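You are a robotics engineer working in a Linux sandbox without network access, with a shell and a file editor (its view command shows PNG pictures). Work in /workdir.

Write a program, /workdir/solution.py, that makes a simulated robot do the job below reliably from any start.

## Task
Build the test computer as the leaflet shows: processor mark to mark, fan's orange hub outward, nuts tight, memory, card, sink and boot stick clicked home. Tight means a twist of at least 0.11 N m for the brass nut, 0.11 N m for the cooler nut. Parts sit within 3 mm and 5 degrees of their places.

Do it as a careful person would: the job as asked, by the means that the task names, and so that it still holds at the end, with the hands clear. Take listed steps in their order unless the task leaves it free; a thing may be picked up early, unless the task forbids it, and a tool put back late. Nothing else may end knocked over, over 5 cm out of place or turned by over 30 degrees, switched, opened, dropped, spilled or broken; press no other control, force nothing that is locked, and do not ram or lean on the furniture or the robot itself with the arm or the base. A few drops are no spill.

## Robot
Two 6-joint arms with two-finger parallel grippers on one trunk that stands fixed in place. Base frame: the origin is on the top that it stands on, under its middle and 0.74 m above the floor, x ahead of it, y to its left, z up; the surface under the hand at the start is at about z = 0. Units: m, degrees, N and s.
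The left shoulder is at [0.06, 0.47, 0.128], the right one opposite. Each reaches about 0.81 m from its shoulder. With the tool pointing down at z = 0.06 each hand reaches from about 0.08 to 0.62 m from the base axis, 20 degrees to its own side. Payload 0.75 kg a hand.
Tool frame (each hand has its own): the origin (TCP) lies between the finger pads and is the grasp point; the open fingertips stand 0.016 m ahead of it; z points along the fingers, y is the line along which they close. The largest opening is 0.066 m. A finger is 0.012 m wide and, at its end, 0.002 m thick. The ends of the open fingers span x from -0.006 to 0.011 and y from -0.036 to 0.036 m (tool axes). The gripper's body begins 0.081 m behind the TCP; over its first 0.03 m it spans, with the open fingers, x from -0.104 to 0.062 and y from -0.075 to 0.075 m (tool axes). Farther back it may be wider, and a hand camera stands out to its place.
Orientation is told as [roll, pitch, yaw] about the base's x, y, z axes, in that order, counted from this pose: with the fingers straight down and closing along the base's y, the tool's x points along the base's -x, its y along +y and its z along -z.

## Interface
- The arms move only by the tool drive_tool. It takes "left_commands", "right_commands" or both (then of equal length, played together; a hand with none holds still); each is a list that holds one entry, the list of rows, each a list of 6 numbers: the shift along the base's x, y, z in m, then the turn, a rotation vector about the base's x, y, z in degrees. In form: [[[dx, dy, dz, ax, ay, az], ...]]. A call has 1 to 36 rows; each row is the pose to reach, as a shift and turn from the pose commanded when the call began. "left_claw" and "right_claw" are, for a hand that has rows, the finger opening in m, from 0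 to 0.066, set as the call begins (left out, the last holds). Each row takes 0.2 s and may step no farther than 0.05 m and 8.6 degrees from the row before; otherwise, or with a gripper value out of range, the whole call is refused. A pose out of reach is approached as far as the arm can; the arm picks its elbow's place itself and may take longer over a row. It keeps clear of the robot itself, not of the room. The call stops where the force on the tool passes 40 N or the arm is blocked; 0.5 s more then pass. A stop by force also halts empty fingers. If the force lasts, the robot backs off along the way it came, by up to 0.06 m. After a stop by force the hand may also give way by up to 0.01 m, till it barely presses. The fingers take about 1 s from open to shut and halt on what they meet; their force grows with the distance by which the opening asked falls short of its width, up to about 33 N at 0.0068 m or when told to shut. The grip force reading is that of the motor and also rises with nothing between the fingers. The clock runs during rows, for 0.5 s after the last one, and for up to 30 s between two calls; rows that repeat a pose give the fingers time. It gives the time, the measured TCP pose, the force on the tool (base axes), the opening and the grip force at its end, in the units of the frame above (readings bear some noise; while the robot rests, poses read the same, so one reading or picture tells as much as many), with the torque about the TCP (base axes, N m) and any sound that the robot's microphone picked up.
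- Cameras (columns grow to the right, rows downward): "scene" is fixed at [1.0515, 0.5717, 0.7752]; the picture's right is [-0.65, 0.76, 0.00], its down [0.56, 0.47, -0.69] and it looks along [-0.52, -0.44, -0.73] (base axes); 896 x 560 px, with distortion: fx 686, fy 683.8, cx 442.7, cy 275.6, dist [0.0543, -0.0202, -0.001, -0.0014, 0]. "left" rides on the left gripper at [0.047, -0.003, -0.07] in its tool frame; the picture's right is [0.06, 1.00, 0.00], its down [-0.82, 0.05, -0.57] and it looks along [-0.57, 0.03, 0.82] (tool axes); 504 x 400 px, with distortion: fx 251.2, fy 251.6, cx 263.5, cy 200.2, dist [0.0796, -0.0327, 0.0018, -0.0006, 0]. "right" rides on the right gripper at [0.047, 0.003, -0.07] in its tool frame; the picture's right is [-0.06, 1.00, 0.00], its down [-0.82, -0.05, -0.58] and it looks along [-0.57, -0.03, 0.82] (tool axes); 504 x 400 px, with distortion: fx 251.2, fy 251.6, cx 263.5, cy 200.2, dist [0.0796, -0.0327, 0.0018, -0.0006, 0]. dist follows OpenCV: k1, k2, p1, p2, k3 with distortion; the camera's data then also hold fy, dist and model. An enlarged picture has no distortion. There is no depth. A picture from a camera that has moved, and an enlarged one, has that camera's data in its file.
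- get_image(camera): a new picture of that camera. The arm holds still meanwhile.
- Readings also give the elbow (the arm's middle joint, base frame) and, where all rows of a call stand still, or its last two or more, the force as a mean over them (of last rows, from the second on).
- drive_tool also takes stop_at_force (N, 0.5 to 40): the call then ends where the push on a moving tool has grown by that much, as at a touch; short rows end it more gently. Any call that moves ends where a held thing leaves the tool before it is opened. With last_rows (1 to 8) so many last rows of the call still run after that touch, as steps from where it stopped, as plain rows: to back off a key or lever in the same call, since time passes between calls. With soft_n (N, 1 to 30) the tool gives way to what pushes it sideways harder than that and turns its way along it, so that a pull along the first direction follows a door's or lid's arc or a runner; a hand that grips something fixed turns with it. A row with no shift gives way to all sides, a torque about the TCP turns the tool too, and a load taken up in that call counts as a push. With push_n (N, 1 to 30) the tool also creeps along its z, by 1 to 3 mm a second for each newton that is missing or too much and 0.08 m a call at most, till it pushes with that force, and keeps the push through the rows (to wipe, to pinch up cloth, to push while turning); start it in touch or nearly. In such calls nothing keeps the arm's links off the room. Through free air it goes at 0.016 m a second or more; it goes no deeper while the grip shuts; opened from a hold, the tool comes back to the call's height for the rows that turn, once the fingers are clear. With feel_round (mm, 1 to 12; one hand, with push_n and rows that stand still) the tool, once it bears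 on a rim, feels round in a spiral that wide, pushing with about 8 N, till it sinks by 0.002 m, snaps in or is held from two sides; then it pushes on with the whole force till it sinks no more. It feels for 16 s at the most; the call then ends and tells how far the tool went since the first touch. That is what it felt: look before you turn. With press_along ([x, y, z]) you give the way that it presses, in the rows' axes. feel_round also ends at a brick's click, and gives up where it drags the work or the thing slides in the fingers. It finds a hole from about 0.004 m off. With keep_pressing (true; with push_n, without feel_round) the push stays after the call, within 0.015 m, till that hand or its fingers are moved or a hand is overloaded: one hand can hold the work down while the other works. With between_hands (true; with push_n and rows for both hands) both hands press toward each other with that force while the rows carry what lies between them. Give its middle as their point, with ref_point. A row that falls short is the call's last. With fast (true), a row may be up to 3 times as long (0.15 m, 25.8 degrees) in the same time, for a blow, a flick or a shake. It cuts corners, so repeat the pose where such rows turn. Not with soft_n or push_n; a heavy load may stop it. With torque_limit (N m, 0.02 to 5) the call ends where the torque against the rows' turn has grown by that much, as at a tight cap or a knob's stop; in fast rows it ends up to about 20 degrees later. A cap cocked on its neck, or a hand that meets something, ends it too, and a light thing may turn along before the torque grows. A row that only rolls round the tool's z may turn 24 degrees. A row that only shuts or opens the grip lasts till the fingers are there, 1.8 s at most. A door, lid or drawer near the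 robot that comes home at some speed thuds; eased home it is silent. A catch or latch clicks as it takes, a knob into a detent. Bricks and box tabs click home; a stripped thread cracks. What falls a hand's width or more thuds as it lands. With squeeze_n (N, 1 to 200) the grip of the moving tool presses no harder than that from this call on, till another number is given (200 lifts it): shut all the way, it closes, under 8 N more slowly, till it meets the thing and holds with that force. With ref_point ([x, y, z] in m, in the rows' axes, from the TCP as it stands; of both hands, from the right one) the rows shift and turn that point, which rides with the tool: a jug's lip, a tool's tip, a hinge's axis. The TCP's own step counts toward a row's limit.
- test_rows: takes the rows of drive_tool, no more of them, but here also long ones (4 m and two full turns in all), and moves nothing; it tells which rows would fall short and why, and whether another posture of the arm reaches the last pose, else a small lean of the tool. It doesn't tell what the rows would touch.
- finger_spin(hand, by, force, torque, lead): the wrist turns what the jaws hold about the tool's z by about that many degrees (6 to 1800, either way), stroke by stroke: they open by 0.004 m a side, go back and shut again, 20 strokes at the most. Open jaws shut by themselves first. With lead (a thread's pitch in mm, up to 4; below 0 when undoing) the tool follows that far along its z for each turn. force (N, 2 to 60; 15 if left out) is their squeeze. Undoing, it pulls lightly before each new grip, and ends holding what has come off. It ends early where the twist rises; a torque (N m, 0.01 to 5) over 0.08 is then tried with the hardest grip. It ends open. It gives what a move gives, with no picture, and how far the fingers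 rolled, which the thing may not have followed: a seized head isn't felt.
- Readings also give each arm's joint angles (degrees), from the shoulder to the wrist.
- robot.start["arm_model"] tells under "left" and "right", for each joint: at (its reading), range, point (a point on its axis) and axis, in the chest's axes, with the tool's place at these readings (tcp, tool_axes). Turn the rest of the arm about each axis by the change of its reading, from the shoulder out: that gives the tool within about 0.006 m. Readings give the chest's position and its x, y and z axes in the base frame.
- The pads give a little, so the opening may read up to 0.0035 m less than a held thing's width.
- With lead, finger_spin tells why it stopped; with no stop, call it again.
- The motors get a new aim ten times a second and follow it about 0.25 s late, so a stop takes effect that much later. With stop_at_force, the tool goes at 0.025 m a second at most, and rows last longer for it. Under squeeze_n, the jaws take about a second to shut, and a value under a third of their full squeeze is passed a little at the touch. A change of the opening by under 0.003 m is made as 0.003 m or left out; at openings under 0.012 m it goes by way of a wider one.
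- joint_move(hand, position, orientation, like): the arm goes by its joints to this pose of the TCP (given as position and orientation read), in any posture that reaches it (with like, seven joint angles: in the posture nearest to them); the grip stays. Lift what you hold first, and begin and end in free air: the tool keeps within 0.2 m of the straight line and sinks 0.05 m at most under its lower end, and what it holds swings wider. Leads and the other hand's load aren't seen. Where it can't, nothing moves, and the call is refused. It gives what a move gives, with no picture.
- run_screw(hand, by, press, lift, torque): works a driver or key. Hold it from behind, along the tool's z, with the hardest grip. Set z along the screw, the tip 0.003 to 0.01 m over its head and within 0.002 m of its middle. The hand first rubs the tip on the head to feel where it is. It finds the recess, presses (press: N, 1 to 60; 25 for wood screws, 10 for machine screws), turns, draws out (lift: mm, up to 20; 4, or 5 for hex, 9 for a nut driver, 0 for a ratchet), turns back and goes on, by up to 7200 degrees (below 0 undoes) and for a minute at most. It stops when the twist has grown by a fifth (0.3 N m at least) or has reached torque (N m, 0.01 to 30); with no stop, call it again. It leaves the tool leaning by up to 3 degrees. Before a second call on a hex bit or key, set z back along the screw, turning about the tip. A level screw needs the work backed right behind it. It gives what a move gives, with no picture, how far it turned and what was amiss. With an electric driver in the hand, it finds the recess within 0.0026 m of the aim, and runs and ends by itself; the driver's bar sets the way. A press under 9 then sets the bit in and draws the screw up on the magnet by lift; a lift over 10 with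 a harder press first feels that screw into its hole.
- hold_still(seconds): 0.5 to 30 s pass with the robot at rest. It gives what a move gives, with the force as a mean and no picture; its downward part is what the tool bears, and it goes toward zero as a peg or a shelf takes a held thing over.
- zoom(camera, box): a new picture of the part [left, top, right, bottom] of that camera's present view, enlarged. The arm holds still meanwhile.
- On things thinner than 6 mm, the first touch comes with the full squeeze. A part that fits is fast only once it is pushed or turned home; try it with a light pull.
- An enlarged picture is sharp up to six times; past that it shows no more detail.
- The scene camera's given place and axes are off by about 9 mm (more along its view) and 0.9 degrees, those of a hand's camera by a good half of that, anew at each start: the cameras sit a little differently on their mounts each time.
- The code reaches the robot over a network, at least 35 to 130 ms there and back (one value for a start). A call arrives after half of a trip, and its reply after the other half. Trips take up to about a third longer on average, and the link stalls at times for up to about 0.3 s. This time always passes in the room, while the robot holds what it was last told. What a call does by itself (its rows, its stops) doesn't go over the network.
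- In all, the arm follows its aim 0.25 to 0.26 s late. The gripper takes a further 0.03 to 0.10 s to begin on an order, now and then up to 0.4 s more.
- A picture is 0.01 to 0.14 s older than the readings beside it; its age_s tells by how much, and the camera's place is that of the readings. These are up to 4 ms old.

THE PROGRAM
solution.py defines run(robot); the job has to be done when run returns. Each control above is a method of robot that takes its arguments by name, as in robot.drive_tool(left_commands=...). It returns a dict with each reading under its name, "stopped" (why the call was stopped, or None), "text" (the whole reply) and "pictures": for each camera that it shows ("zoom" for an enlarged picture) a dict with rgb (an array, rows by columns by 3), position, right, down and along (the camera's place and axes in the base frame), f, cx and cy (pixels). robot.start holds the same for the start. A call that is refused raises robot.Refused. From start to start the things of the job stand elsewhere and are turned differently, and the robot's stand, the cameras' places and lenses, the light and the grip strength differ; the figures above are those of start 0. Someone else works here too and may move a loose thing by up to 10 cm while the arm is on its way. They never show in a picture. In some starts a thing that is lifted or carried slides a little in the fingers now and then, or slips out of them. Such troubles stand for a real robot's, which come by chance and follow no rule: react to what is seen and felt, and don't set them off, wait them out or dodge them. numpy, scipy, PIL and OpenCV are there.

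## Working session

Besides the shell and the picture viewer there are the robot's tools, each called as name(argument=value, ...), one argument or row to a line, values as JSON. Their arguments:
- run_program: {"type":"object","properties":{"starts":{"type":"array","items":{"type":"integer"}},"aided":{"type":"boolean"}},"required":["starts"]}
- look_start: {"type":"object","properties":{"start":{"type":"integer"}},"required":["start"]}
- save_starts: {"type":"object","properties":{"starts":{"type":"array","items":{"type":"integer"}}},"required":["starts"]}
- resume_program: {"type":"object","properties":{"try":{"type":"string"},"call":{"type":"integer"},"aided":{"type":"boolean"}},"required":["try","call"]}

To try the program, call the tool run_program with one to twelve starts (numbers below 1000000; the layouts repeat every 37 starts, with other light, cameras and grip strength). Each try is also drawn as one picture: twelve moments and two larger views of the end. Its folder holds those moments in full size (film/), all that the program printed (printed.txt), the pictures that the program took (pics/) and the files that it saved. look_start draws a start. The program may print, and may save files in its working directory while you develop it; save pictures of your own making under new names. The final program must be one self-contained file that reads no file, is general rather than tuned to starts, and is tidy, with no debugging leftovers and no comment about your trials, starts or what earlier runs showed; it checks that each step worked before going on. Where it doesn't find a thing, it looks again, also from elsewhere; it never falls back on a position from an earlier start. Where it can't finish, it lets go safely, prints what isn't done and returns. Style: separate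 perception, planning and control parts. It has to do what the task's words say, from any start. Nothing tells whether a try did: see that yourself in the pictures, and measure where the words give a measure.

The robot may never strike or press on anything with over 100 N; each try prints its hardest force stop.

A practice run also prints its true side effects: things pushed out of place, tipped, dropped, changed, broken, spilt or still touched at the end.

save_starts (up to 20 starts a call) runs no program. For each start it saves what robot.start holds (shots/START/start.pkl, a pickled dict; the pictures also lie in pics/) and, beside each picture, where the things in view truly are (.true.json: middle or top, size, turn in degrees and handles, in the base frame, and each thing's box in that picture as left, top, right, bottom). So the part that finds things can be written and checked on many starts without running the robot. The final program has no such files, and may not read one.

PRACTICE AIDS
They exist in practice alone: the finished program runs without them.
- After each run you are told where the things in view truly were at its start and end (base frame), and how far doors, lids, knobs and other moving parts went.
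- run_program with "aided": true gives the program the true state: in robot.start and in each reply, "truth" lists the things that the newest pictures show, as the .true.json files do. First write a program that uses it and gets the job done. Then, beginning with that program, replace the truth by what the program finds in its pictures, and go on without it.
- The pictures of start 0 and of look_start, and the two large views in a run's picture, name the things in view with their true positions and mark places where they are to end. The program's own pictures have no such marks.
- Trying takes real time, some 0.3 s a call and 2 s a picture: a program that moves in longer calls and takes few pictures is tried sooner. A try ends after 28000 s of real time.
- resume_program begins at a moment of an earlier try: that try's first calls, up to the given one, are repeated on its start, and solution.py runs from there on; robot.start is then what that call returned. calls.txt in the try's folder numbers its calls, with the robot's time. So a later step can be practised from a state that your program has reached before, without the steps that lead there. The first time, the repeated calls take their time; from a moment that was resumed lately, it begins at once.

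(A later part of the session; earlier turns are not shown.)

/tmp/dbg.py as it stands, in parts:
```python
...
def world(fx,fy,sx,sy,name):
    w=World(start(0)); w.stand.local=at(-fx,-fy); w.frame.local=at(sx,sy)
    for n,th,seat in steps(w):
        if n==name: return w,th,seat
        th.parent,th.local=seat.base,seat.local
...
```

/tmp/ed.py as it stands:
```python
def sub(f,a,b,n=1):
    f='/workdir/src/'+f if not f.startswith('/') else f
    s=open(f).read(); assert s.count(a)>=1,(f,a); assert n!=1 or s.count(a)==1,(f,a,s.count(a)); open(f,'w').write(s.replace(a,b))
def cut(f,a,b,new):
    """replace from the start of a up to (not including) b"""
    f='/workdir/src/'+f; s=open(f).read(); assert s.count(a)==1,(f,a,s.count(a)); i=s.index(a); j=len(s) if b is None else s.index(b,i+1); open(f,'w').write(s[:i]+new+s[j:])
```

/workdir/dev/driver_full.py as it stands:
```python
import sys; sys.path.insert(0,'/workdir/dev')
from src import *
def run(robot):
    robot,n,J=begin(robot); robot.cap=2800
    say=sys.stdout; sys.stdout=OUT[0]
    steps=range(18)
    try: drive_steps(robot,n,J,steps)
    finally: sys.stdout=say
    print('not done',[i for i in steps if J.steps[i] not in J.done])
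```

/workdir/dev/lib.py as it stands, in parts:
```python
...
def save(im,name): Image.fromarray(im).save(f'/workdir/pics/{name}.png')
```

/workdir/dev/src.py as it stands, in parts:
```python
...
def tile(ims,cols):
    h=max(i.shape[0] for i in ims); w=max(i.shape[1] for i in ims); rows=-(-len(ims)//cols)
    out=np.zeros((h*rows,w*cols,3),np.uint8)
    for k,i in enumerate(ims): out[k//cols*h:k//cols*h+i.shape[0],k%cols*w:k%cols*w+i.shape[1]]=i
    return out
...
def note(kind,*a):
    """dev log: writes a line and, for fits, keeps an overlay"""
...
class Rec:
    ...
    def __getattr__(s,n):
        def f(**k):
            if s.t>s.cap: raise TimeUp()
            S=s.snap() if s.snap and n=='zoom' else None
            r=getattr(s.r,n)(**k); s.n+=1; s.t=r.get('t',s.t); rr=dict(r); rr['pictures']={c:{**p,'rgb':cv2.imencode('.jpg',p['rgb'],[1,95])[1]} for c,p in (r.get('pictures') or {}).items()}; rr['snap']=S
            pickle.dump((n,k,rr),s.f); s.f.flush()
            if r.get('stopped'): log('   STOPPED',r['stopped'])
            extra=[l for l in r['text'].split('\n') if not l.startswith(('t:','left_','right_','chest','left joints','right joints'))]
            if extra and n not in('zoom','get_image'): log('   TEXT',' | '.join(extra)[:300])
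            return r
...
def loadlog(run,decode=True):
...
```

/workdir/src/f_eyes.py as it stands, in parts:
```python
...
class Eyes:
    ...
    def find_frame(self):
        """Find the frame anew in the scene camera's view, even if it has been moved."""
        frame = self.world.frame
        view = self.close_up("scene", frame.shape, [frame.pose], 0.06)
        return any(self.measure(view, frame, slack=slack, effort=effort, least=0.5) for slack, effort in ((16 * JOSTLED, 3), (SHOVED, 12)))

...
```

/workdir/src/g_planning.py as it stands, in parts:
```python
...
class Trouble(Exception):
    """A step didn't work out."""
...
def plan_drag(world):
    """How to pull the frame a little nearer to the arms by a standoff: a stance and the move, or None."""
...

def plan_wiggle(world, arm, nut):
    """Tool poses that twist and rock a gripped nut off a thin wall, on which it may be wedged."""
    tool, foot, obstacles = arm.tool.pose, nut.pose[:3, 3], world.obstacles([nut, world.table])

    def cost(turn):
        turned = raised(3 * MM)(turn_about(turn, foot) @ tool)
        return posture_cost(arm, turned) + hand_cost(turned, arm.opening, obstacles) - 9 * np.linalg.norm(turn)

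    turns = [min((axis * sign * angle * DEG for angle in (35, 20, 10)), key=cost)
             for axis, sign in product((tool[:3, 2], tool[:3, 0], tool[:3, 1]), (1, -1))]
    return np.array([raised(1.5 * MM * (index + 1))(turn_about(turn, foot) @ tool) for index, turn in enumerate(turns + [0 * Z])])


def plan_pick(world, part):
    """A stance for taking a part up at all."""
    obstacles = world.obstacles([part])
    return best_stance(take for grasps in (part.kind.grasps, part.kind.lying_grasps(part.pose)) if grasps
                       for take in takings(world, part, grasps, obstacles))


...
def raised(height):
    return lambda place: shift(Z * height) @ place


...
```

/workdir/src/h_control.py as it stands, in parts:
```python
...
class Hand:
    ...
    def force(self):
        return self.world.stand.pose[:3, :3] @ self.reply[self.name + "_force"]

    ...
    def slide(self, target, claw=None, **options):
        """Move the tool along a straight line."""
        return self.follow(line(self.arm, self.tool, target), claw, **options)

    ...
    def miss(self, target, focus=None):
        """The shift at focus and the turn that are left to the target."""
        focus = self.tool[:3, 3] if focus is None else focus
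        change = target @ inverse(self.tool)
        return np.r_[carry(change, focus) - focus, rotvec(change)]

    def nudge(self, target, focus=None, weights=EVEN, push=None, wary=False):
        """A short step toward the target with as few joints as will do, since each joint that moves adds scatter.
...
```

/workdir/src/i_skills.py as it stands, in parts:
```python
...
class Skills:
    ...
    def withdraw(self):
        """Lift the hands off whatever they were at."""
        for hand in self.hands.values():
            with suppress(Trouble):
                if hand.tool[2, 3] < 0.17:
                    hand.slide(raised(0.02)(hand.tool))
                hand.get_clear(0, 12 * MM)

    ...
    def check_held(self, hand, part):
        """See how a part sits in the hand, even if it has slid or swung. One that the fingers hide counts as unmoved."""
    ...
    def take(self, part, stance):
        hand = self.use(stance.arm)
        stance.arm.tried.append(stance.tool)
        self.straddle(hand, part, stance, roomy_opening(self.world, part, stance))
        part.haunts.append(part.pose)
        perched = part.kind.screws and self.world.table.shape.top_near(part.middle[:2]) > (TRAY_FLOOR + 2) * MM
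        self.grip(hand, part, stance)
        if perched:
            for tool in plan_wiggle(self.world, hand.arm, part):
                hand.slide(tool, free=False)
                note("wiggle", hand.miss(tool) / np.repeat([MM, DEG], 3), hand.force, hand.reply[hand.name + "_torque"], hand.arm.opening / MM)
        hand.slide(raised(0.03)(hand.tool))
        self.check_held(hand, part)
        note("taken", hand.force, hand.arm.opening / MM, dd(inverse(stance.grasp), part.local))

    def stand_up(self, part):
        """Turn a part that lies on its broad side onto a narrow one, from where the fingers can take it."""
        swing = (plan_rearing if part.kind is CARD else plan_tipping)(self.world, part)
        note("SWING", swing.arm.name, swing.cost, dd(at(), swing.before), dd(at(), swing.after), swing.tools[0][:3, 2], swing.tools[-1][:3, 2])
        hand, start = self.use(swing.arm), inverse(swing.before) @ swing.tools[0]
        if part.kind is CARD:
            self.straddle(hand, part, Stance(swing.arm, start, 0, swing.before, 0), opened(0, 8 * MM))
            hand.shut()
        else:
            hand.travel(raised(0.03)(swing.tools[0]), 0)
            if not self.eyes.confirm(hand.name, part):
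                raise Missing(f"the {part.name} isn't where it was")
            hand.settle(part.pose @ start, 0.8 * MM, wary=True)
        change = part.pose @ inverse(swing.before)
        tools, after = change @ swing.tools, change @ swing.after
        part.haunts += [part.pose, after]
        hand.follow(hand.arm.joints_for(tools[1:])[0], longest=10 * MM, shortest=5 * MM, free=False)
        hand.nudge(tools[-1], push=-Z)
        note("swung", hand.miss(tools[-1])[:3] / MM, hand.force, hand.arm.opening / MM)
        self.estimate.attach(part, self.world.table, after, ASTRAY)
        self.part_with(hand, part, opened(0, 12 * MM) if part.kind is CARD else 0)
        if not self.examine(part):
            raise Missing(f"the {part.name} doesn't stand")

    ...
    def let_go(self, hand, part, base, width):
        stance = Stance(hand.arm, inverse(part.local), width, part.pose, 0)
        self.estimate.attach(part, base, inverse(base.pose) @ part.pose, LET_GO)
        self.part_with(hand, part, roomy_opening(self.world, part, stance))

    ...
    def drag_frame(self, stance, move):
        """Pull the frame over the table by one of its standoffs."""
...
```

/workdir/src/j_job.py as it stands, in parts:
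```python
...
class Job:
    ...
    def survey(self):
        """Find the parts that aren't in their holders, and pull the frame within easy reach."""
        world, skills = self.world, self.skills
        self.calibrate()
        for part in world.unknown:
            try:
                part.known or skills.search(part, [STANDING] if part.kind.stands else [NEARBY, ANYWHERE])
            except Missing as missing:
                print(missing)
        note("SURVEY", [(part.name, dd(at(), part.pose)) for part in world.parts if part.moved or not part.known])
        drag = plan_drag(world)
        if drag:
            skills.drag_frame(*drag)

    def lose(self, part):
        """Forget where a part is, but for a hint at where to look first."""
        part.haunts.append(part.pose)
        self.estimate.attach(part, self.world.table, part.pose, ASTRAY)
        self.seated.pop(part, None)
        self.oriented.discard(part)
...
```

run_program(
  starts=[569,606,643,680,717,754,791,828],
)

```text
start 569: the program ran to its end; ended at 67 s after 53 calls; force stops 0; side effects: pc knurl nut0 is still touched; picture: runs/022_start569/film.png
truly, at the start (base frame, m): test frame middle [0.45, -0.06, 0.074], turned 90.0 degrees; main board middle [0.517, -0.38, 0.035], turned 90.0 degrees; coin cell middle [0.597, 0.352, 0.014], turned 90.0 degrees; test processor middle [0.533, 0.175, 0.014], turned 90.0 degrees; contact frame middle [0.457, 0.18, 0.015], turned 90.0 degrees; tower cooler middle [0.36, 0.315, 0.058], turned 90.0 degrees; cooler fan middle [0.36, 0.175, 0.044], turned 90.0 degrees; slim drive middle [0.46, 0.24, 0.054], turned 90.0 degrees; slim drive middle [0.46, 0.28, 0.054], turned 90.0 degrees; brass nut middle [0.595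, 0.162, 0.011], turned 90.0 degrees; brass nut middle [0.595, 0.199, 0.011], turned 90.0 degrees; chipset sink middle [0.54, 0.24, 0.013], turned 90.0 degrees; cooler nut middle [0.483, 0.384, 0.012], turned 90.0 degrees; cooler nut middle [0.587, 0.252, 0.011], turned 120.0 degrees; memory stick middle [0.495, 0.321, 0.024], turned 90.0 degrees; memory stick middle [0.495, 0.359, 0.024], turned 90.0 degrees
truly, at the end (base frame, m): test frame middle [0.45, -0.06, 0.074], turned 90.0 degrees; main board middle [0.517, -0.38, 0.035], turned 90.0 degrees; coin cell middle [0.592, 0.351, 0.055], turned 91.0 degrees; test processor middle [0.532, 0.177, 0.022], turned 91.0 degrees; contact frame middle [0.456, 0.18, 0.024], turned 91.0 degrees; tower cooler middle [0.356, 0.302, 0.091], turned 91.0 degrees; cooler fan middle [0.359, 0.167, 0.051], turned 91.0 degrees; slim drive middle [0.458, 0.229, 0.073], turned 91.0 degrees; slim drive middle [0.457, 0.268, 0.081], turned 91.0 degrees; brass nut middle [0.594, 0.166, 0.016], turned 91.0 degrees; brass nut middle [0.594, 0.202, 0.023], turned 91.0 degrees; chipset sink middle [0.538, 0.241, 0.033], turned 91.0 degrees; cooler nut middle [0.478, 0.381, 0.059], turned 91.0 degrees; cooler nut middle [0.584, 0.254, 0.033], turned 122.0 degrees; memory stick middle [0.491, 0.316, 0.059], turned 91.0 degrees; memory stick middle [0.49, 0.353, 0.067], turned 91.0 degrees

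start 606: the program ran to its end; ended at 68 s after 52 calls; force stops 0; side effects: none; picture: runs/022_start606/film.png
truly, at the start (base frame, m): test frame middle [0.45, -0.06, 0.074], turned 90.0 degrees; main board middle [0.517, -0.38, 0.035], turned 90.0 degrees; coin cell middle [0.597, 0.352, 0.014], turned 90.0 degrees; test processor middle [0.533, 0.175, 0.014], turned 90.0 degrees; contact frame middle [0.457, 0.18, 0.015], turned 90.0 degrees; tower cooler middle [0.36, 0.315, 0.058], turned 90.0 degrees; cooler fan middle [0.36, 0.175, 0.044], turned 90.0 degrees; slim drive middle [0.46, 0.24, 0.054], turned 90.0 degrees; slim drive middle [0.46, 0.28, 0.054], turned 90.0 degrees; brass nut middle [0.595, 0.162, 0.011], turned 90.0 degrees; brass nut middle [0.595, 0.199, 0.011], turned 90.0 degrees; chipset sink middle [0.54, 0.24, 0.013], turned 90.0 degrees; cooler nut middle [0.483, 0.384, 0.012], turned 90.0 degrees; cooler nut middle [0.587, 0.252, 0.011], turned 120.0 degrees; memory stick middle [0.495, 0.321, 0.024], turned 90.0 degrees; memory stick middle [0.495, 0.359, 0.024], turned 90.0 degrees
truly, at the end (base frame, m): test frame middle [0.45, -0.06, 0.074], turned 90.0 degrees; main board middle [0.517, -0.38, 0.035], turned 90.0 degrees; coin cell middle [0.597, 0.352, 0.014], turned 90.0 degrees; test processor middle [0.533, 0.175, 0.014], turned 90.0 degrees; contact frame middle [0.457, 0.18, 0.015], turned 90.0 degrees; tower cooler middle [0.36, 0.315, 0.058], turned 90.0 degrees; cooler fan middle [0.36, 0.175, 0.044], turned 90.0 degrees; slim drive middle [0.46, 0.24, 0.054], turned 90.0 degrees; slim drive middle [0.46, 0.28, 0.054], turned 90.0 degrees; brass nut middle [0.595, 0.162, 0.011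], turned 90.0 degrees; brass nut middle [0.595, 0.199, 0.011], turned 90.0 degrees; chipset sink middle [0.54, 0.24, 0.013], turned 90.0 degrees; cooler nut middle [0.483, 0.383, 0.012], turned 90.0 degrees; cooler nut middle [0.587, 0.252, 0.011], turned 120.0 degrees; memory stick middle [0.495, 0.319, 0.024], turned 90.0 degrees; memory stick middle [0.495, 0.357, 0.024], turned 90.0 degrees

start 643: the program ran to its end; ended at 89 s after 55 calls; force stops 0; side effects: none; picture: runs/022_start643/film.png
truly, at the start (base frame, m): test frame middle [0.45, -0.06, 0.074], turned 90.0 degrees; main board middle [0.517, -0.38, 0.035], turned 90.0 degrees; coin cell middle [0.597, 0.352, 0.014], turned 90.0 degrees; test processor middle [0.533, 0.175, 0.014], turned 90.0 degrees; contact frame middle [0.457, 0.18, 0.015], turned 90.0 degrees; tower cooler middle [0.36, 0.315, 0.058], turned 90.0 degrees; cooler fan middle [0.36, 0.175, 0.044], turned 90.0 degrees; slim drive middle [0.46, 0.24, 0.054], turned 90.0 degrees; slim drive middle [0.46, 0.28, 0.054], turned 90.0 degrees; brass nut middle [0.595, 0.162, 0.011], turned 90.0 degrees; brass nut middle [0.595, 0.199, 0.011], turned 90.0 degrees; chipset sink middle [0.54, 0.24, 0.013], turned 90.0 degrees; cooler nut middle [0.587, 0.252, 0.011], turned 120.0 degrees; memory stick middle [0.495, 0.321, 0.024], turned 90.0 degrees; memory stick middle [0.495, 0.359, 0.024], turned 90.0 degrees; video card middle [0.241, -0.477, 0.016], turned -91.0 degrees
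truly, at the end (base frame, m): test frame middle [0.45, -0.06, 0.074], turned 90.0 degrees; main board middle [0.517, -0.38, 0.035], turned 90.0 degrees; coin cell middle [0.597, 0.352, 0.014], turned 90.0 degrees; test processor middle [0.533, 0.175, 0.014], turned 90.0 degrees; contact frame middle [0.457, 0.18, 0.015], turned 90.0 degrees; tower cooler middle [0.36, 0.315, 0.058], turned 90.0 degrees; cooler fan middle [0.36, 0.175, 0.044], turned 90.0 degrees; slim drive middle [0.46, 0.24, 0.054], turned 90.0 degrees; slim drive middle [0.46, 0.28, 0.054], turned 90.0 degrees; brass nut middle [0.595, 0.162, 0.011], turned 90.0 degrees; brass nut middle [0.595, 0.199, 0.011], turned 90.0 degrees; chipset sink middle [0.54, 0.24, 0.013], turned 90.0 degrees; cooler nut middle [0.483, 0.383, 0.012], turned 90.0 degrees; cooler nut middle [0.587, 0.252, 0.011], turned 120.0 degrees; memory stick middle [0.495, 0.32, 0.024], turned 90.0 degrees; memory stick middle [0.495, 0.358, 0.024], turned 90.0 degrees

start 680: the program ran to its end; ended at 107 s after 56 calls; force stops 0; side effects: pc knurl nut0 is still touched; picture: runs/022_start680/film.png
truly, at the start (base frame, m): test frame middle [0.45, -0.06, 0.074], turned 90.0 degrees; main board middle [0.517, -0.38, 0.035], turned 90.0 degrees; coin cell middle [0.597, 0.352, 0.014], turned 90.0 degrees; test processor middle [0.533, 0.175, 0.014], turned 90.0 degrees; contact frame middle [0.457, 0.18, 0.015], turned 90.0 degrees; tower cooler middle [0.36, 0.315, 0.058], turned 90.0 degrees; cooler fan middle [0.36, 0.175, 0.044], turned 90.0 degrees; slim drive middle [0.46, 0.24, 0.054], turned 90.0 degrees; slim drive middle [0.46, 0.28, 0.054], turned 90.0 degrees; brass nut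 middle [0.595, 0.162, 0.011], turned 90.0 degrees; brass nut middle [0.595, 0.199, 0.011], turned 90.0 degrees; chipset sink middle [0.54, 0.24, 0.013], turned 90.0 degrees; cooler nut middle [0.483, 0.384, 0.012], turned 90.0 degrees; cooler nut middle [0.587, 0.252, 0.011], turned 120.0 degrees; memory stick middle [0.495, 0.321, 0.024], turned 90.0 degrees; memory stick middle [0.495, 0.359, 0.024], turned 90.0 degrees
truly, at the end (base frame, m): test frame middle [0.45, -0.06, 0.074], turned 90.0 degrees; main board middle [0.517, -0.38, 0.035], turned 90.0 degrees; coin cell middle [0.591, 0.387, 0.052], turned 106.0 degrees; test processor middle [0.575, 0.202, 0.021], turned 105.0 degrees; contact frame middle [0.501, 0.187, 0.023], turned 105.0 degrees; tower cooler middle [0.374, 0.283, 0.088], turned 106.0 degrees; cooler fan middle [0.41, 0.152, 0.05], turned 106.0 degrees; slim drive middle [0.491, 0.237, 0.071], turned 106.0 degrees; slim drive middle [0.48, 0.275, 0.078], turned 106.0 degrees; brass nut middle [0.639, 0.208, 0.015], turned 105.0 degrees; brass nut middle [0.629, 0.243, 0.022], turned 105.0 degrees; chipset sink middle [0.565, 0.267, 0.031], turned 105.0 degrees; cooler nut middle [0.472, 0.388, 0.055], turned 106.0 degrees; cooler nut middle [0.607, 0.291, 0.031], turned 136.0 degrees; memory stick middle [0.502, 0.329, 0.056], turned 106.0 degrees; memory stick middle [0.492, 0.364, 0.063], turned 106.0 degrees

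start 717: the program ran to its end; ended at 106 s after 62 calls; force stops 0; side effects: pc knurl nut0 is still touched; picture: runs/022_start717/film.png
truly, at the start (base frame, m): test frame middle [0.45, -0.06, 0.074], turned 90.0 degrees; main board middle [0.517, -0.38, 0.035], turned 90.0 degrees; coin cell middle [0.597, 0.352, 0.014], turned 90.0 degrees; test processor middle [0.533, 0.175, 0.014], turned 90.0 degrees; contact frame middle [0.457, 0.18, 0.015], turned 90.0 degrees; tower cooler middle [0.36, 0.315, 0.058], turned 90.0 degrees; cooler fan middle [0.36, 0.175, 0.044], turned 90.0 degrees; slim drive middle [0.46, 0.24, 0.054], turned 90.0 degrees; slim drive middle [0.46, 0.28, 0.054], turned 90.0 degrees; brass nut middle [0.595, 0.162, 0.011], turned 90.0 degrees; brass nut middle [0.595, 0.199, 0.011], turned 90.0 degrees; chipset sink middle [0.54, 0.24, 0.013], turned 90.0 degrees; cooler nut middle [0.483, 0.384, 0.012], turned 90.0 degrees; cooler nut middle [0.587, 0.252, 0.011], turned 120.0 degrees; memory stick middle [0.495, 0.321, 0.024], turned 90.0 degrees; memory stick middle [0.495, 0.359, 0.024], turned 90.0 degrees
truly, at the end (base frame, m): test frame middle [0.45, -0.06, 0.074], turned 90.0 degrees; main board middle [0.517, -0.38, 0.035], turned 90.0 degrees; coin cell middle [0.592, 0.351, 0.054], turned 91.0 degrees; test processor middle [0.532, 0.176, 0.022], turned 91.0 degrees; contact frame middle [0.456, 0.179, 0.024], turned 91.0 degrees; tower cooler middle [0.356, 0.302, 0.09], turned 91.0 degrees; cooler fan middle [0.359, 0.167, 0.051], turned 91.0 degrees; slim drive middle [0.458, 0.229, 0.073], turned 91.0 degrees; slim drive middle [0.457, 0.268, 0.08], turned 91.0 degrees; brass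 nut middle [0.594, 0.166, 0.015], turned 91.0 degrees; brass nut middle [0.594, 0.202, 0.022], turned 91.0 degrees; chipset sink middle [0.538, 0.241, 0.032], turned 91.0 degrees; cooler nut middle [0.478, 0.381, 0.058], turned 91.0 degrees; cooler nut middle [0.584, 0.254, 0.032], turned 122.0 degrees; memory stick middle [0.491, 0.316, 0.058], turned 91.0 degrees; memory stick middle [0.49, 0.353, 0.065], turned 91.0 degrees

start 754: the program ran to its end; ended at 109 s after 101 calls; force stops 0; side effects: none; picture: runs/022_start754/film.png
truly, at the start (base frame, m): test frame middle [0.45, -0.06, 0.074], turned 90.0 degrees; main board middle [0.517, -0.38, 0.035], turned 90.0 degrees; coin cell middle [0.597, 0.352, 0.014], turned 90.0 degrees; test processor middle [0.533, 0.175, 0.014], turned 90.0 degrees; contact frame middle [0.457, 0.18, 0.015], turned 90.0 degrees; tower cooler middle [0.36, 0.315, 0.058], turned 90.0 degrees; cooler fan middle [0.36, 0.175, 0.044], turned 90.0 degrees; slim drive middle [0.46, 0.24, 0.054], turned 90.0 degrees; slim drive middle [0.46, 0.28, 0.054], turned 90.0 degrees; brass nut middle [0.595, 0.162, 0.011], turned 90.0 degrees; brass nut middle [0.595, 0.199, 0.011], turned 90.0 degrees; chipset sink middle [0.54, 0.24, 0.013], turned 90.0 degrees; cooler nut middle [0.483, 0.384, 0.012], turned 90.0 degrees; cooler nut middle [0.587, 0.252, 0.011], turned 120.0 degrees; memory stick middle [0.495, 0.321, 0.024], turned 90.0 degrees; memory stick middle [0.495, 0.359, 0.024], turned 90.0 degrees
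truly, at the end (base frame, m): test frame middle [0.45, -0.06, 0.074], turned 90.0 degrees; main board middle [0.517, -0.38, 0.035], turned 90.0 degrees; coin cell middle [0.598, 0.352, 0.014], turned 90.0 degrees; test processor middle [0.533, 0.175, 0.014], turned 90.0 degrees; contact frame middle [0.457, 0.18, 0.015], turned 90.0 degrees; tower cooler middle [0.36, 0.315, 0.058], turned 90.0 degrees; cooler fan middle [0.36, 0.175, 0.044], turned 90.0 degrees; slim drive middle [0.46, 0.24, 0.054], turned 90.0 degrees; slim drive middle [0.46, 0.28, 0.054], turned 90.0 degrees; brass nut middle [0.595, 0.162, 0.011], turned 90.0 degrees; brass nut middle [0.595, 0.199, 0.011], turned 90.0 degrees; chipset sink middle [0.54, 0.24, 0.013], turned 90.0 degrees; cooler nut middle [0.484, 0.383, 0.011], turned 90.0 degrees; cooler nut middle [0.587, 0.252, 0.011], turned 120.0 degrees; memory stick middle [0.495, 0.321, 0.024], turned 90.0 degrees; memory stick middle [0.496, 0.359, 0.024], turned 90.0 degrees

start 791: the program ran to its end; ended at 120 s after 99 calls; force stops 1, the hardest at 40 N; side effects: none; picture: runs/022_start791/film.png
truly, at the start (base frame, m): test frame middle [0.45, -0.06, 0.074], turned 90.0 degrees; main board middle [0.517, -0.38, 0.035], turned 90.0 degrees; coin cell middle [0.597, 0.352, 0.014], turned 90.0 degrees; test processor middle [0.533, 0.175, 0.014], turned 90.0 degrees; contact frame middle [0.457, 0.18, 0.015], turned 90.0 degrees; tower cooler middle [0.36, 0.315, 0.058], turned 90.0 degrees; cooler fan middle [0.36, 0.175, 0.044], turned 90.0 degrees; slim drive middle [0.46, 0.24, 0.054], turned 90.0 degrees; slim drive middle [0.46, 0.28, 0.054], turned 90.0 degrees; brass nut middle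 [0.595, 0.162, 0.011], turned 90.0 degrees; brass nut middle [0.595, 0.199, 0.011], turned 90.0 degrees; chipset sink middle [0.54, 0.24, 0.013], turned 90.0 degrees; cooler nut middle [0.483, 0.384, 0.012], turned 90.0 degrees; cooler nut middle [0.587, 0.252, 0.011], turned 120.0 degrees; memory stick middle [0.495, 0.321, 0.024], turned 90.0 degrees; memory stick middle [0.495, 0.359, 0.024], turned 90.0 degrees
truly, at the end (base frame, m): test frame middle [0.45, -0.06, 0.074], turned 90.0 degrees; main board middle [0.517, -0.38, 0.035], turned 90.0 degrees; coin cell middle [0.598, 0.352, 0.014], turned 90.0 degrees; test processor middle [0.534, 0.175, 0.014], turned 90.0 degrees; contact frame middle [0.458, 0.18, 0.015], turned 90.0 degrees; tower cooler middle [0.361, 0.315, 0.058], turned 90.0 degrees; cooler fan middle [0.361, 0.175, 0.044], turned 90.0 degrees; slim drive middle [0.461, 0.24, 0.054], turned 90.0 degrees; slim drive middle [0.461, 0.28, 0.054], turned 90.0 degrees; brass nut middle [0.596, 0.162, 0.011], turned 90.0 degrees; brass nut middle [0.596, 0.199, 0.011], turned 90.0 degrees; chipset sink middle [0.541, 0.24, 0.013], turned 90.0 degrees; cooler nut middle [0.484, 0.383, 0.011], turned 90.0 degrees; cooler nut middle [0.588, 0.252, 0.011], turned 120.0 degrees; memory stick middle [0.496, 0.321, 0.024], turned 90.0 degrees; memory stick middle [0.496, 0.359, 0.024], turned 90.0 degrees

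start 828: the program ran to its end; ended at 62 s after 47 calls; force stops 0; side effects: none; picture: runs/022_start828/film.png
truly, at the start (base frame, m): test frame middle [0.45, -0.06, 0.074], turned 90.0 degrees; main board middle [0.517, -0.38, 0.035], turned 90.0 degrees; coin cell middle [0.597, 0.352, 0.014], turned 90.0 degrees; test processor middle [0.533, 0.175, 0.014], turned 90.0 degrees; contact frame middle [0.457, 0.18, 0.015], turned 90.0 degrees; tower cooler middle [0.36, 0.315, 0.058], turned 90.0 degrees; cooler fan middle [0.36, 0.175, 0.044], turned 90.0 degrees; slim drive middle [0.46, 0.24, 0.054], turned 90.0 degrees; slim drive middle [0.46, 0.28, 0.054], turned 90.0 degrees; brass nut middle [0.595, 0.162, 0.011], turned 90.0 degrees; brass nut middle [0.595, 0.199, 0.011], turned 90.0 degrees; chipset sink middle [0.54, 0.24, 0.013], turned 90.0 degrees; cooler nut middle [0.483, 0.384, 0.012], turned 90.0 degrees; cooler nut middle [0.587, 0.252, 0.011], turned 120.0 degrees; memory stick middle [0.495, 0.321, 0.024], turned 90.0 degrees; memory stick middle [0.495, 0.359, 0.024], turned 90.0 degrees
truly, at the end (base frame, m): test frame middle [0.45, -0.06, 0.074], turned 90.0 degrees; main board middle [0.517, -0.38, 0.035], turned 90.0 degrees; coin cell middle [0.597, 0.352, 0.014], turned 90.0 degrees; test processor middle [0.533, 0.175, 0.014], turned 90.0 degrees; contact frame middle [0.457, 0.18, 0.015], turned 90.0 degrees; tower cooler middle [0.36, 0.315, 0.058], turned 90.0 degrees; cooler fan middle [0.36, 0.175, 0.044], turned 90.0 degrees; slim drive middle [0.46, 0.24, 0.054], turned 90.0 degrees; slim drive middle [0.46, 0.28, 0.054], turned 90.0 degrees; brass nut middle [0.595, 0.162, 0.011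], turned 90.0 degrees; brass nut middle [0.595, 0.199, 0.011], turned 90.0 degrees; chipset sink middle [0.54, 0.24, 0.013], turned 90.0 degrees; cooler nut middle [0.483, 0.384, 0.012], turned 90.0 degrees; cooler nut middle [0.587, 0.252, 0.011], turned 120.0 degrees; memory stick middle [0.495, 0.319, 0.024], turned 90.0 degrees; memory stick middle [0.495, 0.359, 0.024], turned 90.0 degrees
```

```bash
cd /workdir; for s in 569 606 643 680 717 754 791 828; do echo == $s; grep -E "\] (at|go|nut|push 4[04]|Traceback|   STOPPED)" runs/022_start$s/log.txt | sed 's/  */ /g' | cut -c1-130; done; cat > /tmp/b.py <<'EOF'
from src import *
ims=[]
for r,ks in (('606',(-6,-5,-4,-3)),('828',(-4,-3,-2,-1))):
    L=loadlog('022_start'+r,False); idx=[i for i,(n,k,x) in enumerate(L) if n=='zoom' and k['camera']=='scene']
    for k in ks:
        im=cv2.imdecode(L[idx[k]][2]['pictures']['zoom']['rgb'],1)[120:440,270:630].copy(); cv2.putText(im,f'{r} {idx[k]}',(5,20),0,.6,(255,255,0),2); ims.append(im)
save(tile(ims,4),'t')
EOF
./py /tmp/b.py
```

```text
== 569
[36 55] nut [ 32.6 443.5 3.7 1.1 0.9 0. ]
[42 61] at [-0.76 -0.15 -1.03 -0.81 -9.29 1.26] [ 2.3 0.49 -4.1 ]
[43 62] go shut 16.9
[45 63] go 0 4 [ 1.4 -0.74 3.29 -0.19 -0.33 0.19] [ 1.99 -0.11 -9.7 ] [ 0.04 -0.2 0.13] 16.9
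[47 64] go 0 8 [ 1.8 -1.17 7.08 -0.38 -0.52 0.21] [ 0.89 -0.01 -10.8 ] [ 0.07 -0.28 0.08] 16.9
[49 65] go 0 18 [ 2.15 -1.11 9.22 -0.31 -1.3 0.49] [ -0.21 0.4 -12.2 ] [ 0.27 -0.28 -0.02] 17.1
== 606
[36 52] nut [ 32.9 443.2 3.9 0.2 0.6 0.1]
[39 55] at [-0.18 0.04 0.5 -2.66 -7. -1.24] [ 3.4 -0.29 -3.3 ]
[40 57] go shut 17.1
[42 59] go -12 1 [-0.27 0.23 0.37 -0.37 -0.01 0.17] [-1.6 -0.41 0.3 ] [0.29 0.17 0. ] 17.4
[44 61] go -24 3 [-0.28 -0.34 1.16 -0.11 -0.27 -0.1 ] [-3.19 -2.21 1. ] [0.25 0.08 0.01] 17.1
[46 63] go -34 6 [ 0.34 -1.96 3.43 -0.43 -0.58 -0.04] [-5.49 -1.62 0.3 ] [0.08 0.04 0.01] 15.4
[48 66] STOPPED stopped in row 10 (left hand): the held thing left the tool; the commanded pose is now the measured one
[48 66] go 0 18 [ 0.14 -4.2 9.02 19.17 -0.4 -0.01] [-3.7 -0.42 0.1 ] [ 0.04 0.07 -0.12] 0.0
== 643
[34 55] nut [ 33. 443.1 4. 0.1 -0. 0. ]
[39 60] at [-0.28 0.16 -0.07 4.02 -7.41 3.03] [ 1.9 -0.7 -0.9]
[40 60] go shut 17.0
[42 64] go -20 2 [ 0.25 1.09 0.83 0.14 -0.11 0.09] [-2.09 -2.7 0.1 ] [0.21 0.1 0.05] 17.3
[44 68] go 10 3 [ 0.08 -1.36 0.88 0.22 -0.18 -0.33] [-1.9 1. -5.2] [-0.03 0.1 -0.04] 16.3
[45 72] go -25 4 [ 0.35 -0.34 0.7 -0.36 -0.18 0.16] [-6.8 -1.81 1.2 ] [0.22 0.22 0.07] 17.0
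[47 77] go 10 5 [ 0.65 -1.89 0.93 -0.16 -0.15 -0.14] [-1.1 1.5 -5.1] [0.08 0.08 0. ] 16.1
[48 81] STOPPED stopped in row 14 (left hand): the held thing left the tool; the commanded pose is now the measured one
[48 81] go -25 6 [ -1. -8.19 -6.83 -11.29 0.19 -1.27] [1. 0.9 1.7] [-0.03 0.23 -0.08] 0.0
[50 85] go 10 7 [-3.19 -0.61 -4.86 -0.14 0.82 0.04] [-6.8 1.69 3.7 ] [-0.07 0.27 -0.09] 0.0
[51 87] go 0 18 [ 1.58 0.16 0.59 -0.58 -0.23 0.37] [ 2.4 -0.4 1.3] [0.05 0.13 0.05] 0.0
== 680
[34 57] nut [ 33. 443.8 3.7 -1.3 -0.1 0.1]
[39 62] at [ 0.71 -0.03 0.33 -5.27 -17.87 3.43] [ 0.8 -0.01 -3.8 ]
[40 63] go shut 18.9
[42 67] go 20 2.0 [ 3.31 -4.49 2. -1.81 -0. 4.88] [ 6.41 4.28 -0.81] [ 0.25 0.54 -1.61] 18.9
[43 72] go -20 2.8 [ 3.51 -4.37 2.95 -0.39 -0.92 -0.85] [-11.39 2.83 0.6 ] [-0.11 0. 0.9 ] 14.7
[44 77] go 20 3.6 [ 3.14 -4.9 3.35 -1.9 0.16 5.7 ] [ 7.31 4.78 -1.21] [ 0.39 0.53 -1.86] 18.1
[45 82] go -20 4.4 [ 4.16 -4.68 4. -0.39 -1.02 -0.98] [-10.49 2.83 -1.1 ] [-0.04 0.01 0.88] 14.7
[47 87] go 20 5.2 [ 3.43 -5.11 4.37 -1.88 0.14 5.91] [ 7.91 4.77 -2.01] [ 0.3 0.2 -1.86] 17.6
[48 92] go -20 6.0 [ 4.25 -4.89 5. -0.38 -1.04 -0.68] [-10.1 1.42 -2.8 ] [-0.02 0. 0.92] 14.7
[49 97] go 20 6.8 [ 3.33 -5.7 5.16 -1.77 -0.02 5.82] [ 7.91 3.97 -4.21] [ 0.35 -0.1 -1.85] 17.2
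[50 102] go -20 7.6 [ 4.86 -5.1 5.7 -0.5 -1.2 -1.06] [-10.29 2.62 -2.8 ] [-0.08 0.05 0.9 ] 14.7
[52 105] go 0 18 [ 4.45 -4.33 9.87 -0.77 -1.25 0.27] [ 7.09 0.86 -10.81] [-0.15 -0.17 0.43] 14.7
== 717
[39 54] nut [ 32.9 443.2 3.8 0.6 0.5 0.1]
[45 60] at [ 0.15 0.4 0.06 -3.7 -12.22 0.95] [-0.7 -1. -0.9]
[46 60] go shut 17.2
[48 64] go 20 2.0 [ 0.16 -0.43 1.68 -0.31 -0.17 0.5 ] [ 8.1 -0.43 -2.18] [ 0.18 0.1 -0.33] 16.9
[49 69] go -20 2.8 [ 0.79 -0.43 2.5 0.14 -0.39 -0.51] [-6.8 -0.67 -0.02] [0.17 0.04 0.32] 16.9
[50 74] go 20 3.6 [ 1.31 -0.15 2.77 -0.3 -0.16 0.57] [ 9.01 1.16 -2.67] [ 0.16 0.03 -0.31] 16.9
[51 80] go -20 4.4 [ 2.07 -1.06 3.57 -0.18 -0.71 -0.41] [-8.7 -0.16 0.27] [0.14 0.05 0.31] 16.9
[53 85] go 20 5.2 [ 1.01 -0.4 3.83 -0.25 -0.65 0.75] [ 9.21 -0.24 -4.07] [ 0.16 0.06 -0.33] 16.9
[54 90] go -20 6.0 [ 2.36 -1.19 3.97 -0.23 -0.8 -0.21] [-9. 0.74 -0.53] [0.22 0.08 0.37] 16.9
[55 96] go 20 6.8 [ 2.2 -0.67 4.54 -0.17 -0.46 0.77] [ 8.51 -0.94 -6.27] [ 0.15 0.04 -0.3 ] 16.9
[56 101] go -20 7.6 [ 1.87 -1.7 5.06 -0.42 -1.04 -0.53] [-9.09 -0.36 -3.93] [0.14 0.1 0.33] 16.9
[58 104] go 0 18 [ 3.78 -1.8 7.93 -0.52 -1.11 0.84] [ 9.93 0.65 -8.87] [ 0.23 0.03 -0.3 ] 17.2
== 754
[35 56] nut [ 32.6 443.5 3.8 0.3 -0.1 0. ]
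[49 68] push 40 [ 0.7 -0.1 -1.3 -0.3 0.9 -0.1] [-4.48 -0.62 33.49]
[50 69] push 44 [ 0.8 -0.1 -1.5 -0.3 1. -0.1] [-7.68 0.79 34.58]
[56 73] nut [ 32.7 443.5 3.8 0.3 0.2 0.1]
[71 86] push 40 [ 0.2 0.2 -1.1 -0.1 0.3 -0.1] [-6.47 1.19 31.28]
[72 87] push 44 [ 0.4 -0. -1.1 -0.1 0.3 -0.1] [-6.08 0.6 33.88]
[78 90] nut [ 32.6 443.5 3.7 0.3 0.5 0.1]
[93 104] push 40 [ 0.2 0.1 -1.1 0. 0.2 0. ] [-5.57 1.39 31.88]
[94 104] push 44 [ 0.2 -0. -1.2 0. 0.2 -0.1] [-7.88 1.71 35.28]
== 791
[37 72] nut [ 32.7 443.4 3.9 0.1 -0.6 0. ]
[51 84] push 40 [ 0.8 -0.1 -1.2 0.1 0.4 -0. ] [-6.73 2.2 32.49]
[52 85] push 44 [ 0.9 -0.1 -1.4 0.1 0.4 -0. ] [-4.23 1.5 35.3 ]
[58 88] nut [ 32.9 443.5 4. 0.1 -0.3 -0.3]
[72 99] push 40 [ 0.1 -0.1 -1.4 0.2 0.6 -0.2] [-9.83 1.91 37.39]
[73 100] STOPPED stopped (left hand): the force on the tool passed its limit at 40 N (the readings are from after the stop); the c
[73 100] push 44 [-0.1 -0.2 -0.1 0.2 0.6 -0.3] [-1.9 0.4 -0.1]
[79 106] nut [ 33.1 443.6 4. 0.2 -0.1 -0.4]
[91 116] push 40 [ 0. 0.3 -1. 0.1 0.3 -0.1] [-2.24 1.04 35.5 ]
[92 116] push 44 [ 0.3 0.2 -1.2 0.1 0.3 -0.1] [-4.74 1.05 36.69]
== 828
[34 51] nut [ 33.3 443.6 4. -1.8 0.6 0.3]
[39 56] at [ 0.49 -0.01 -0.45 -0.71 -4.45 -1.31] [ 2.01 0.18 -3.3 ]
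[41 57] go shut 39.4
```

View /workdir/pics/t.png

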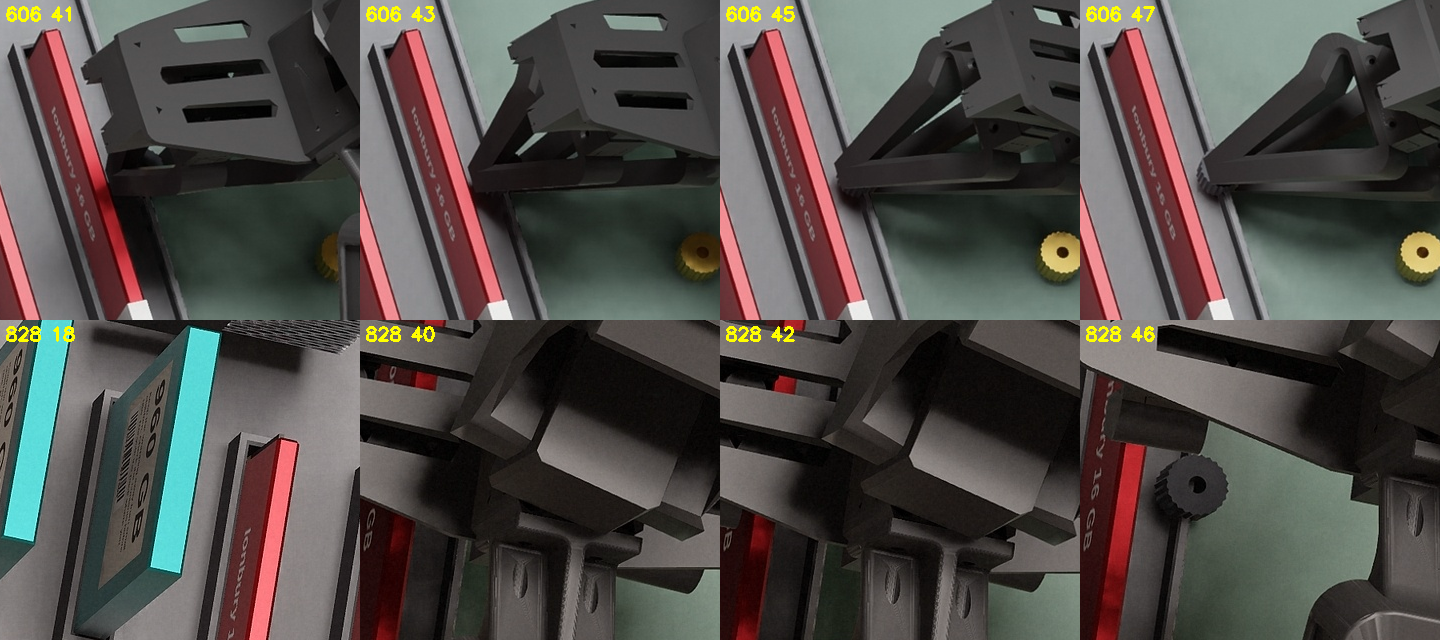

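```bash
cd /workdir; cat > /tmp/e4.py <<'EOF'
from ed import *
cut('g_planning.py','def plan_wiggle(','def plan_pick(','')
cut('i_skills.py','''        if perched:
''','''        hand.slide(raised(0.03)(hand.tool))
        self.check_held(hand, part)
        note("taken"''','''        if perched:
            self.tug(hand, part)
''')
sub('i_skills.py','''    def stand_up(self, part):''','''    def tug(self, hand, part):
        """Try with a light pull whether a gripped part comes off the tray's wall on which it sits."""
        start, target = hand.tool, raised(7 * MM)(hand.tool)
        hand.slide(target, free=False)
        note("tug", hand.miss(target)[:3] / MM, hand.force)
        if hand.miss(target)[2] > 5 * MM and hand.force[2] < -7:
            hand.nudge(start, wary=True)
            self.let_go(hand, part, self.world.table, hand.held_width)
            raise Trouble(f"the {part.name} is wedged fast on the tray")

    def stand_up(self, part):''')
sub('j_job.py','''        drag = plan_drag(world)
        if drag:
            skills.drag_frame(*drag)
''','''        drag = plan_drag(world)
        try:
            if drag:
                skills.drag_frame(*drag)
        except Trouble as trouble:
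            print(trouble)
            skills.withdraw()
            self.eyes.find_frame()
''')
EOF
./py /tmp/e4.py; sed -n '/def take(/,/def stand_up/p' src/i_skills.py; cp dev/driver_full.py solution.py; timeout 500 ./py dev/dry.py 5 | tail -22 | cut -c1-150
```

```text
    def take(self, part, stance):
        hand = self.use(stance.arm)
        stance.arm.tried.append(stance.tool)
        self.straddle(hand, part, stance, roomy_opening(self.world, part, stance))
        part.haunts.append(part.pose)
        perched = part.kind.screws and self.world.table.shape.top_near(part.middle[:2]) > (TRAY_FLOOR + 2) * MM
        self.grip(hand, part, stance)
        if perched:
            self.tug(hand, part)
        hand.slide(raised(0.03)(hand.tool))
        self.check_held(hand, part)
        note("taken", hand.force, hand.arm.opening / MM, dd(inverse(stance.grasp), part.local))

    def tug(self, hand, part):
        """Try with a light pull whether a gripped part comes off the tray's wall on which it sits."""
        start, target = hand.tool, raised(7 * MM)(hand.tool)
        hand.slide(target, free=False)
        note("tug", hand.miss(target)[:3] / MM, hand.force)
        if hand.miss(target)[2] > 5 * MM and hand.force[2] < -7:
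            hand.nudge(start, wary=True)
            self.let_go(hand, part, self.world.table, hand.held_width)
            raise Trouble(f"the {part.name} is wedged fast on the tray")

    def stand_up(self, part):
The brass nut is down, and the fingers slip on it at a twist of about 0.30 N m.
The brass nut is down, and the fingers slip on it at a twist of about 0.30 N m.
The cooler nut is down, and the fingers slip on it at a twist of about 0.30 N m.
The cooler nut is down, and the fingers slip on it at a twist of about 0.30 N m.
The brass nut is down, and the fingers slip on it at a twist of about 0.30 N m.
5 0:r2r2 0s T[2] | 1:l3l4r1r1+r2r1 4s | 2:l2l4 1s | 3:l2l2r2r3a 1s | 4:l6l1l3l8+l3l8 8s | 5:l2l4r3r3+r3r3 3s | 6:l3l5r4r3+r4r3 14s | 7:l2l3r1r2+r2r2 1
```

```bash
cd /workdir; cat dev/dry.py | head -70; timeout 500 ./py dev/dry.py 5 | tail -1 | tr '|' '\n'
```

```text
"""kinematic dry run of the whole job: perfect arms, no pictures"""
import src,resource
from src import *
def dry(n,upto=18,quiet=True,prep=None,first=0):
    S=start(n)
    class R: start=S
    J=Job(R,S); w=J.world; sk=J.skills
    T=json.load(open(f'/workdir/shots/{n%37}/pics/000_scene.true.json'))['things']; F=next(t for t in T if t['name']=='test frame')
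    w.stand.local=inverse(at(F['centre'][0]*1e3,F['centre'][1]*1e3,0,F['yaw']-90))
    from_truth(w,n)
    for p in w.parts:
        if p.local[2,3]==0 and abs(p.local[0,3]-.06)<1e-6:
            p.local=next(at(x,y,4) for x,y in[(145,222),(145,259),(145,296),(145,333),(145,370),(90,300),(110,420)] if all(np.linalg.norm(q.local[:2,3]-np.array([x,y])*MM)>.025 for q in w.parts if q is not p))
        p.known=True
    def search(s,p,r): raise Missing('search')
    Skills.search=search
    msgs=[]
    def note_(kind,*a):
        if kind in('ROUTE','travel','STROKE','TROUBLE','SWING'): msgs.append((kind,)+a)
    src.note=note_
    def put(h,j,claw=None):
        h.arm.linkage.place(np.array(j))
        if claw is not None: h.arm.opening=claw if claw>0 else getattr(h,'want',0)
        return True
    Hand.follow=lambda h,wp,claw=None,**k: put(h,wp[-1],claw)
    Hand.nudge=lambda h,t,*a,**k: put(h,h.arm.joints_for(t)[0])
    Hand.play=lambda h,c,claw=None,**k: put(h,h.arm.joints,claw)
    Hand._jump=lambda h,c: True
    Hand.haul=lambda h,t: h.nudge(t)
    Hand.heard_click=True
    if not hasattr(Skills,'grip0'): Skills.grip0=Skills.grip
    def grip(s,hand,part,stance): hand.want=stance.width; Skills.grip0(s,hand,part,stance); hand.want=0
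    Skills.grip=grip
    def swivel(s,hand,tools,claw,before,after=0): put(hand,hand.arm.joints_for(tools)[0][-1],claw or .0157); hand.reply={**hand.reply,hand.name+'_torque':[0,0,.15*after]}
    Skills.swivel=swivel
    Skills.examine=lambda s,p:True
    E=J.eyes; E.inspect=lambda *a,**k:(True,True); E.confirm=E.measure=E.tell_apart=E.find_frame=E.view=lambda *a,**k:True
    for a in w.arms.values(): sk.rest(a)
    d=plan_drag(w)
    if d: sk.drag_frame(*d)
    out=[]
    for i,step in enumerate(J.steps[:upto]):
        if i<first:
            p=next(p for p in step.parts if p not in J.seated); p.parent,p.local=step.seat.base,step.seat.local; J.seated[p]=step.seat; continue
        if prep and i==first: prep(J)
        t=time.process_time(); msgs.clear()
        try: J.carry_out(step)
        except Trouble as e: msgs.append(('FAIL',str(e)))
        r='+'.join(''.join(f'{a}{c}' for a,c,_ in m[2])+('a' if m[3] else '') for m in msgs if m[0]=='ROUTE')
        tr=[round(m[3]) for m in msgs if m[0]=='travel' and m[3]>2]
        out.append(f'{i}:{r} {time.process_time()-t:.0f}s'+(f' T{tr}' if tr else '')+''.join(f' !!{m[1]}' for m in msgs if m[0] in('TROUBLE','FAIL'))[:150])
    return J,out
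if __name__=='__main__':
    for n in map(int,sys.argv[1:]):
        J,out=dry(n); print(n,' | '.join(out),'RSS',resource.getrusage(0).ru_maxrss//1024,flush=True)
5 0:r2r2 0s T[2] 
 1:l3l4r1r1+r2r1 4s 
 2:l2l4 1s 
 3:l2l2r2r3a 1s 
 4:l6l1l3l8+l3l8 8s 
 5:l2l4r3r3+r3r3 3s 
 6:l3l5r4r3+r4r3 13s 
 7:l2l3r1r2+r2r2 1s 
 8:l3l4 2s 
 9:l3l4r6r2+r6r2 17s 
 10:l1l3r5r7+r5r7 3s 
 11:l4l2r2r4a 1s 
 12:l4l2r2r3a 1s 
 13:r1r2 0s T[4] 
 14:l3l2 1s 
 15:l3l1r1r3a 1s 
 16:l1l4 0s 
 17:l1l2 0s RSS 261
```

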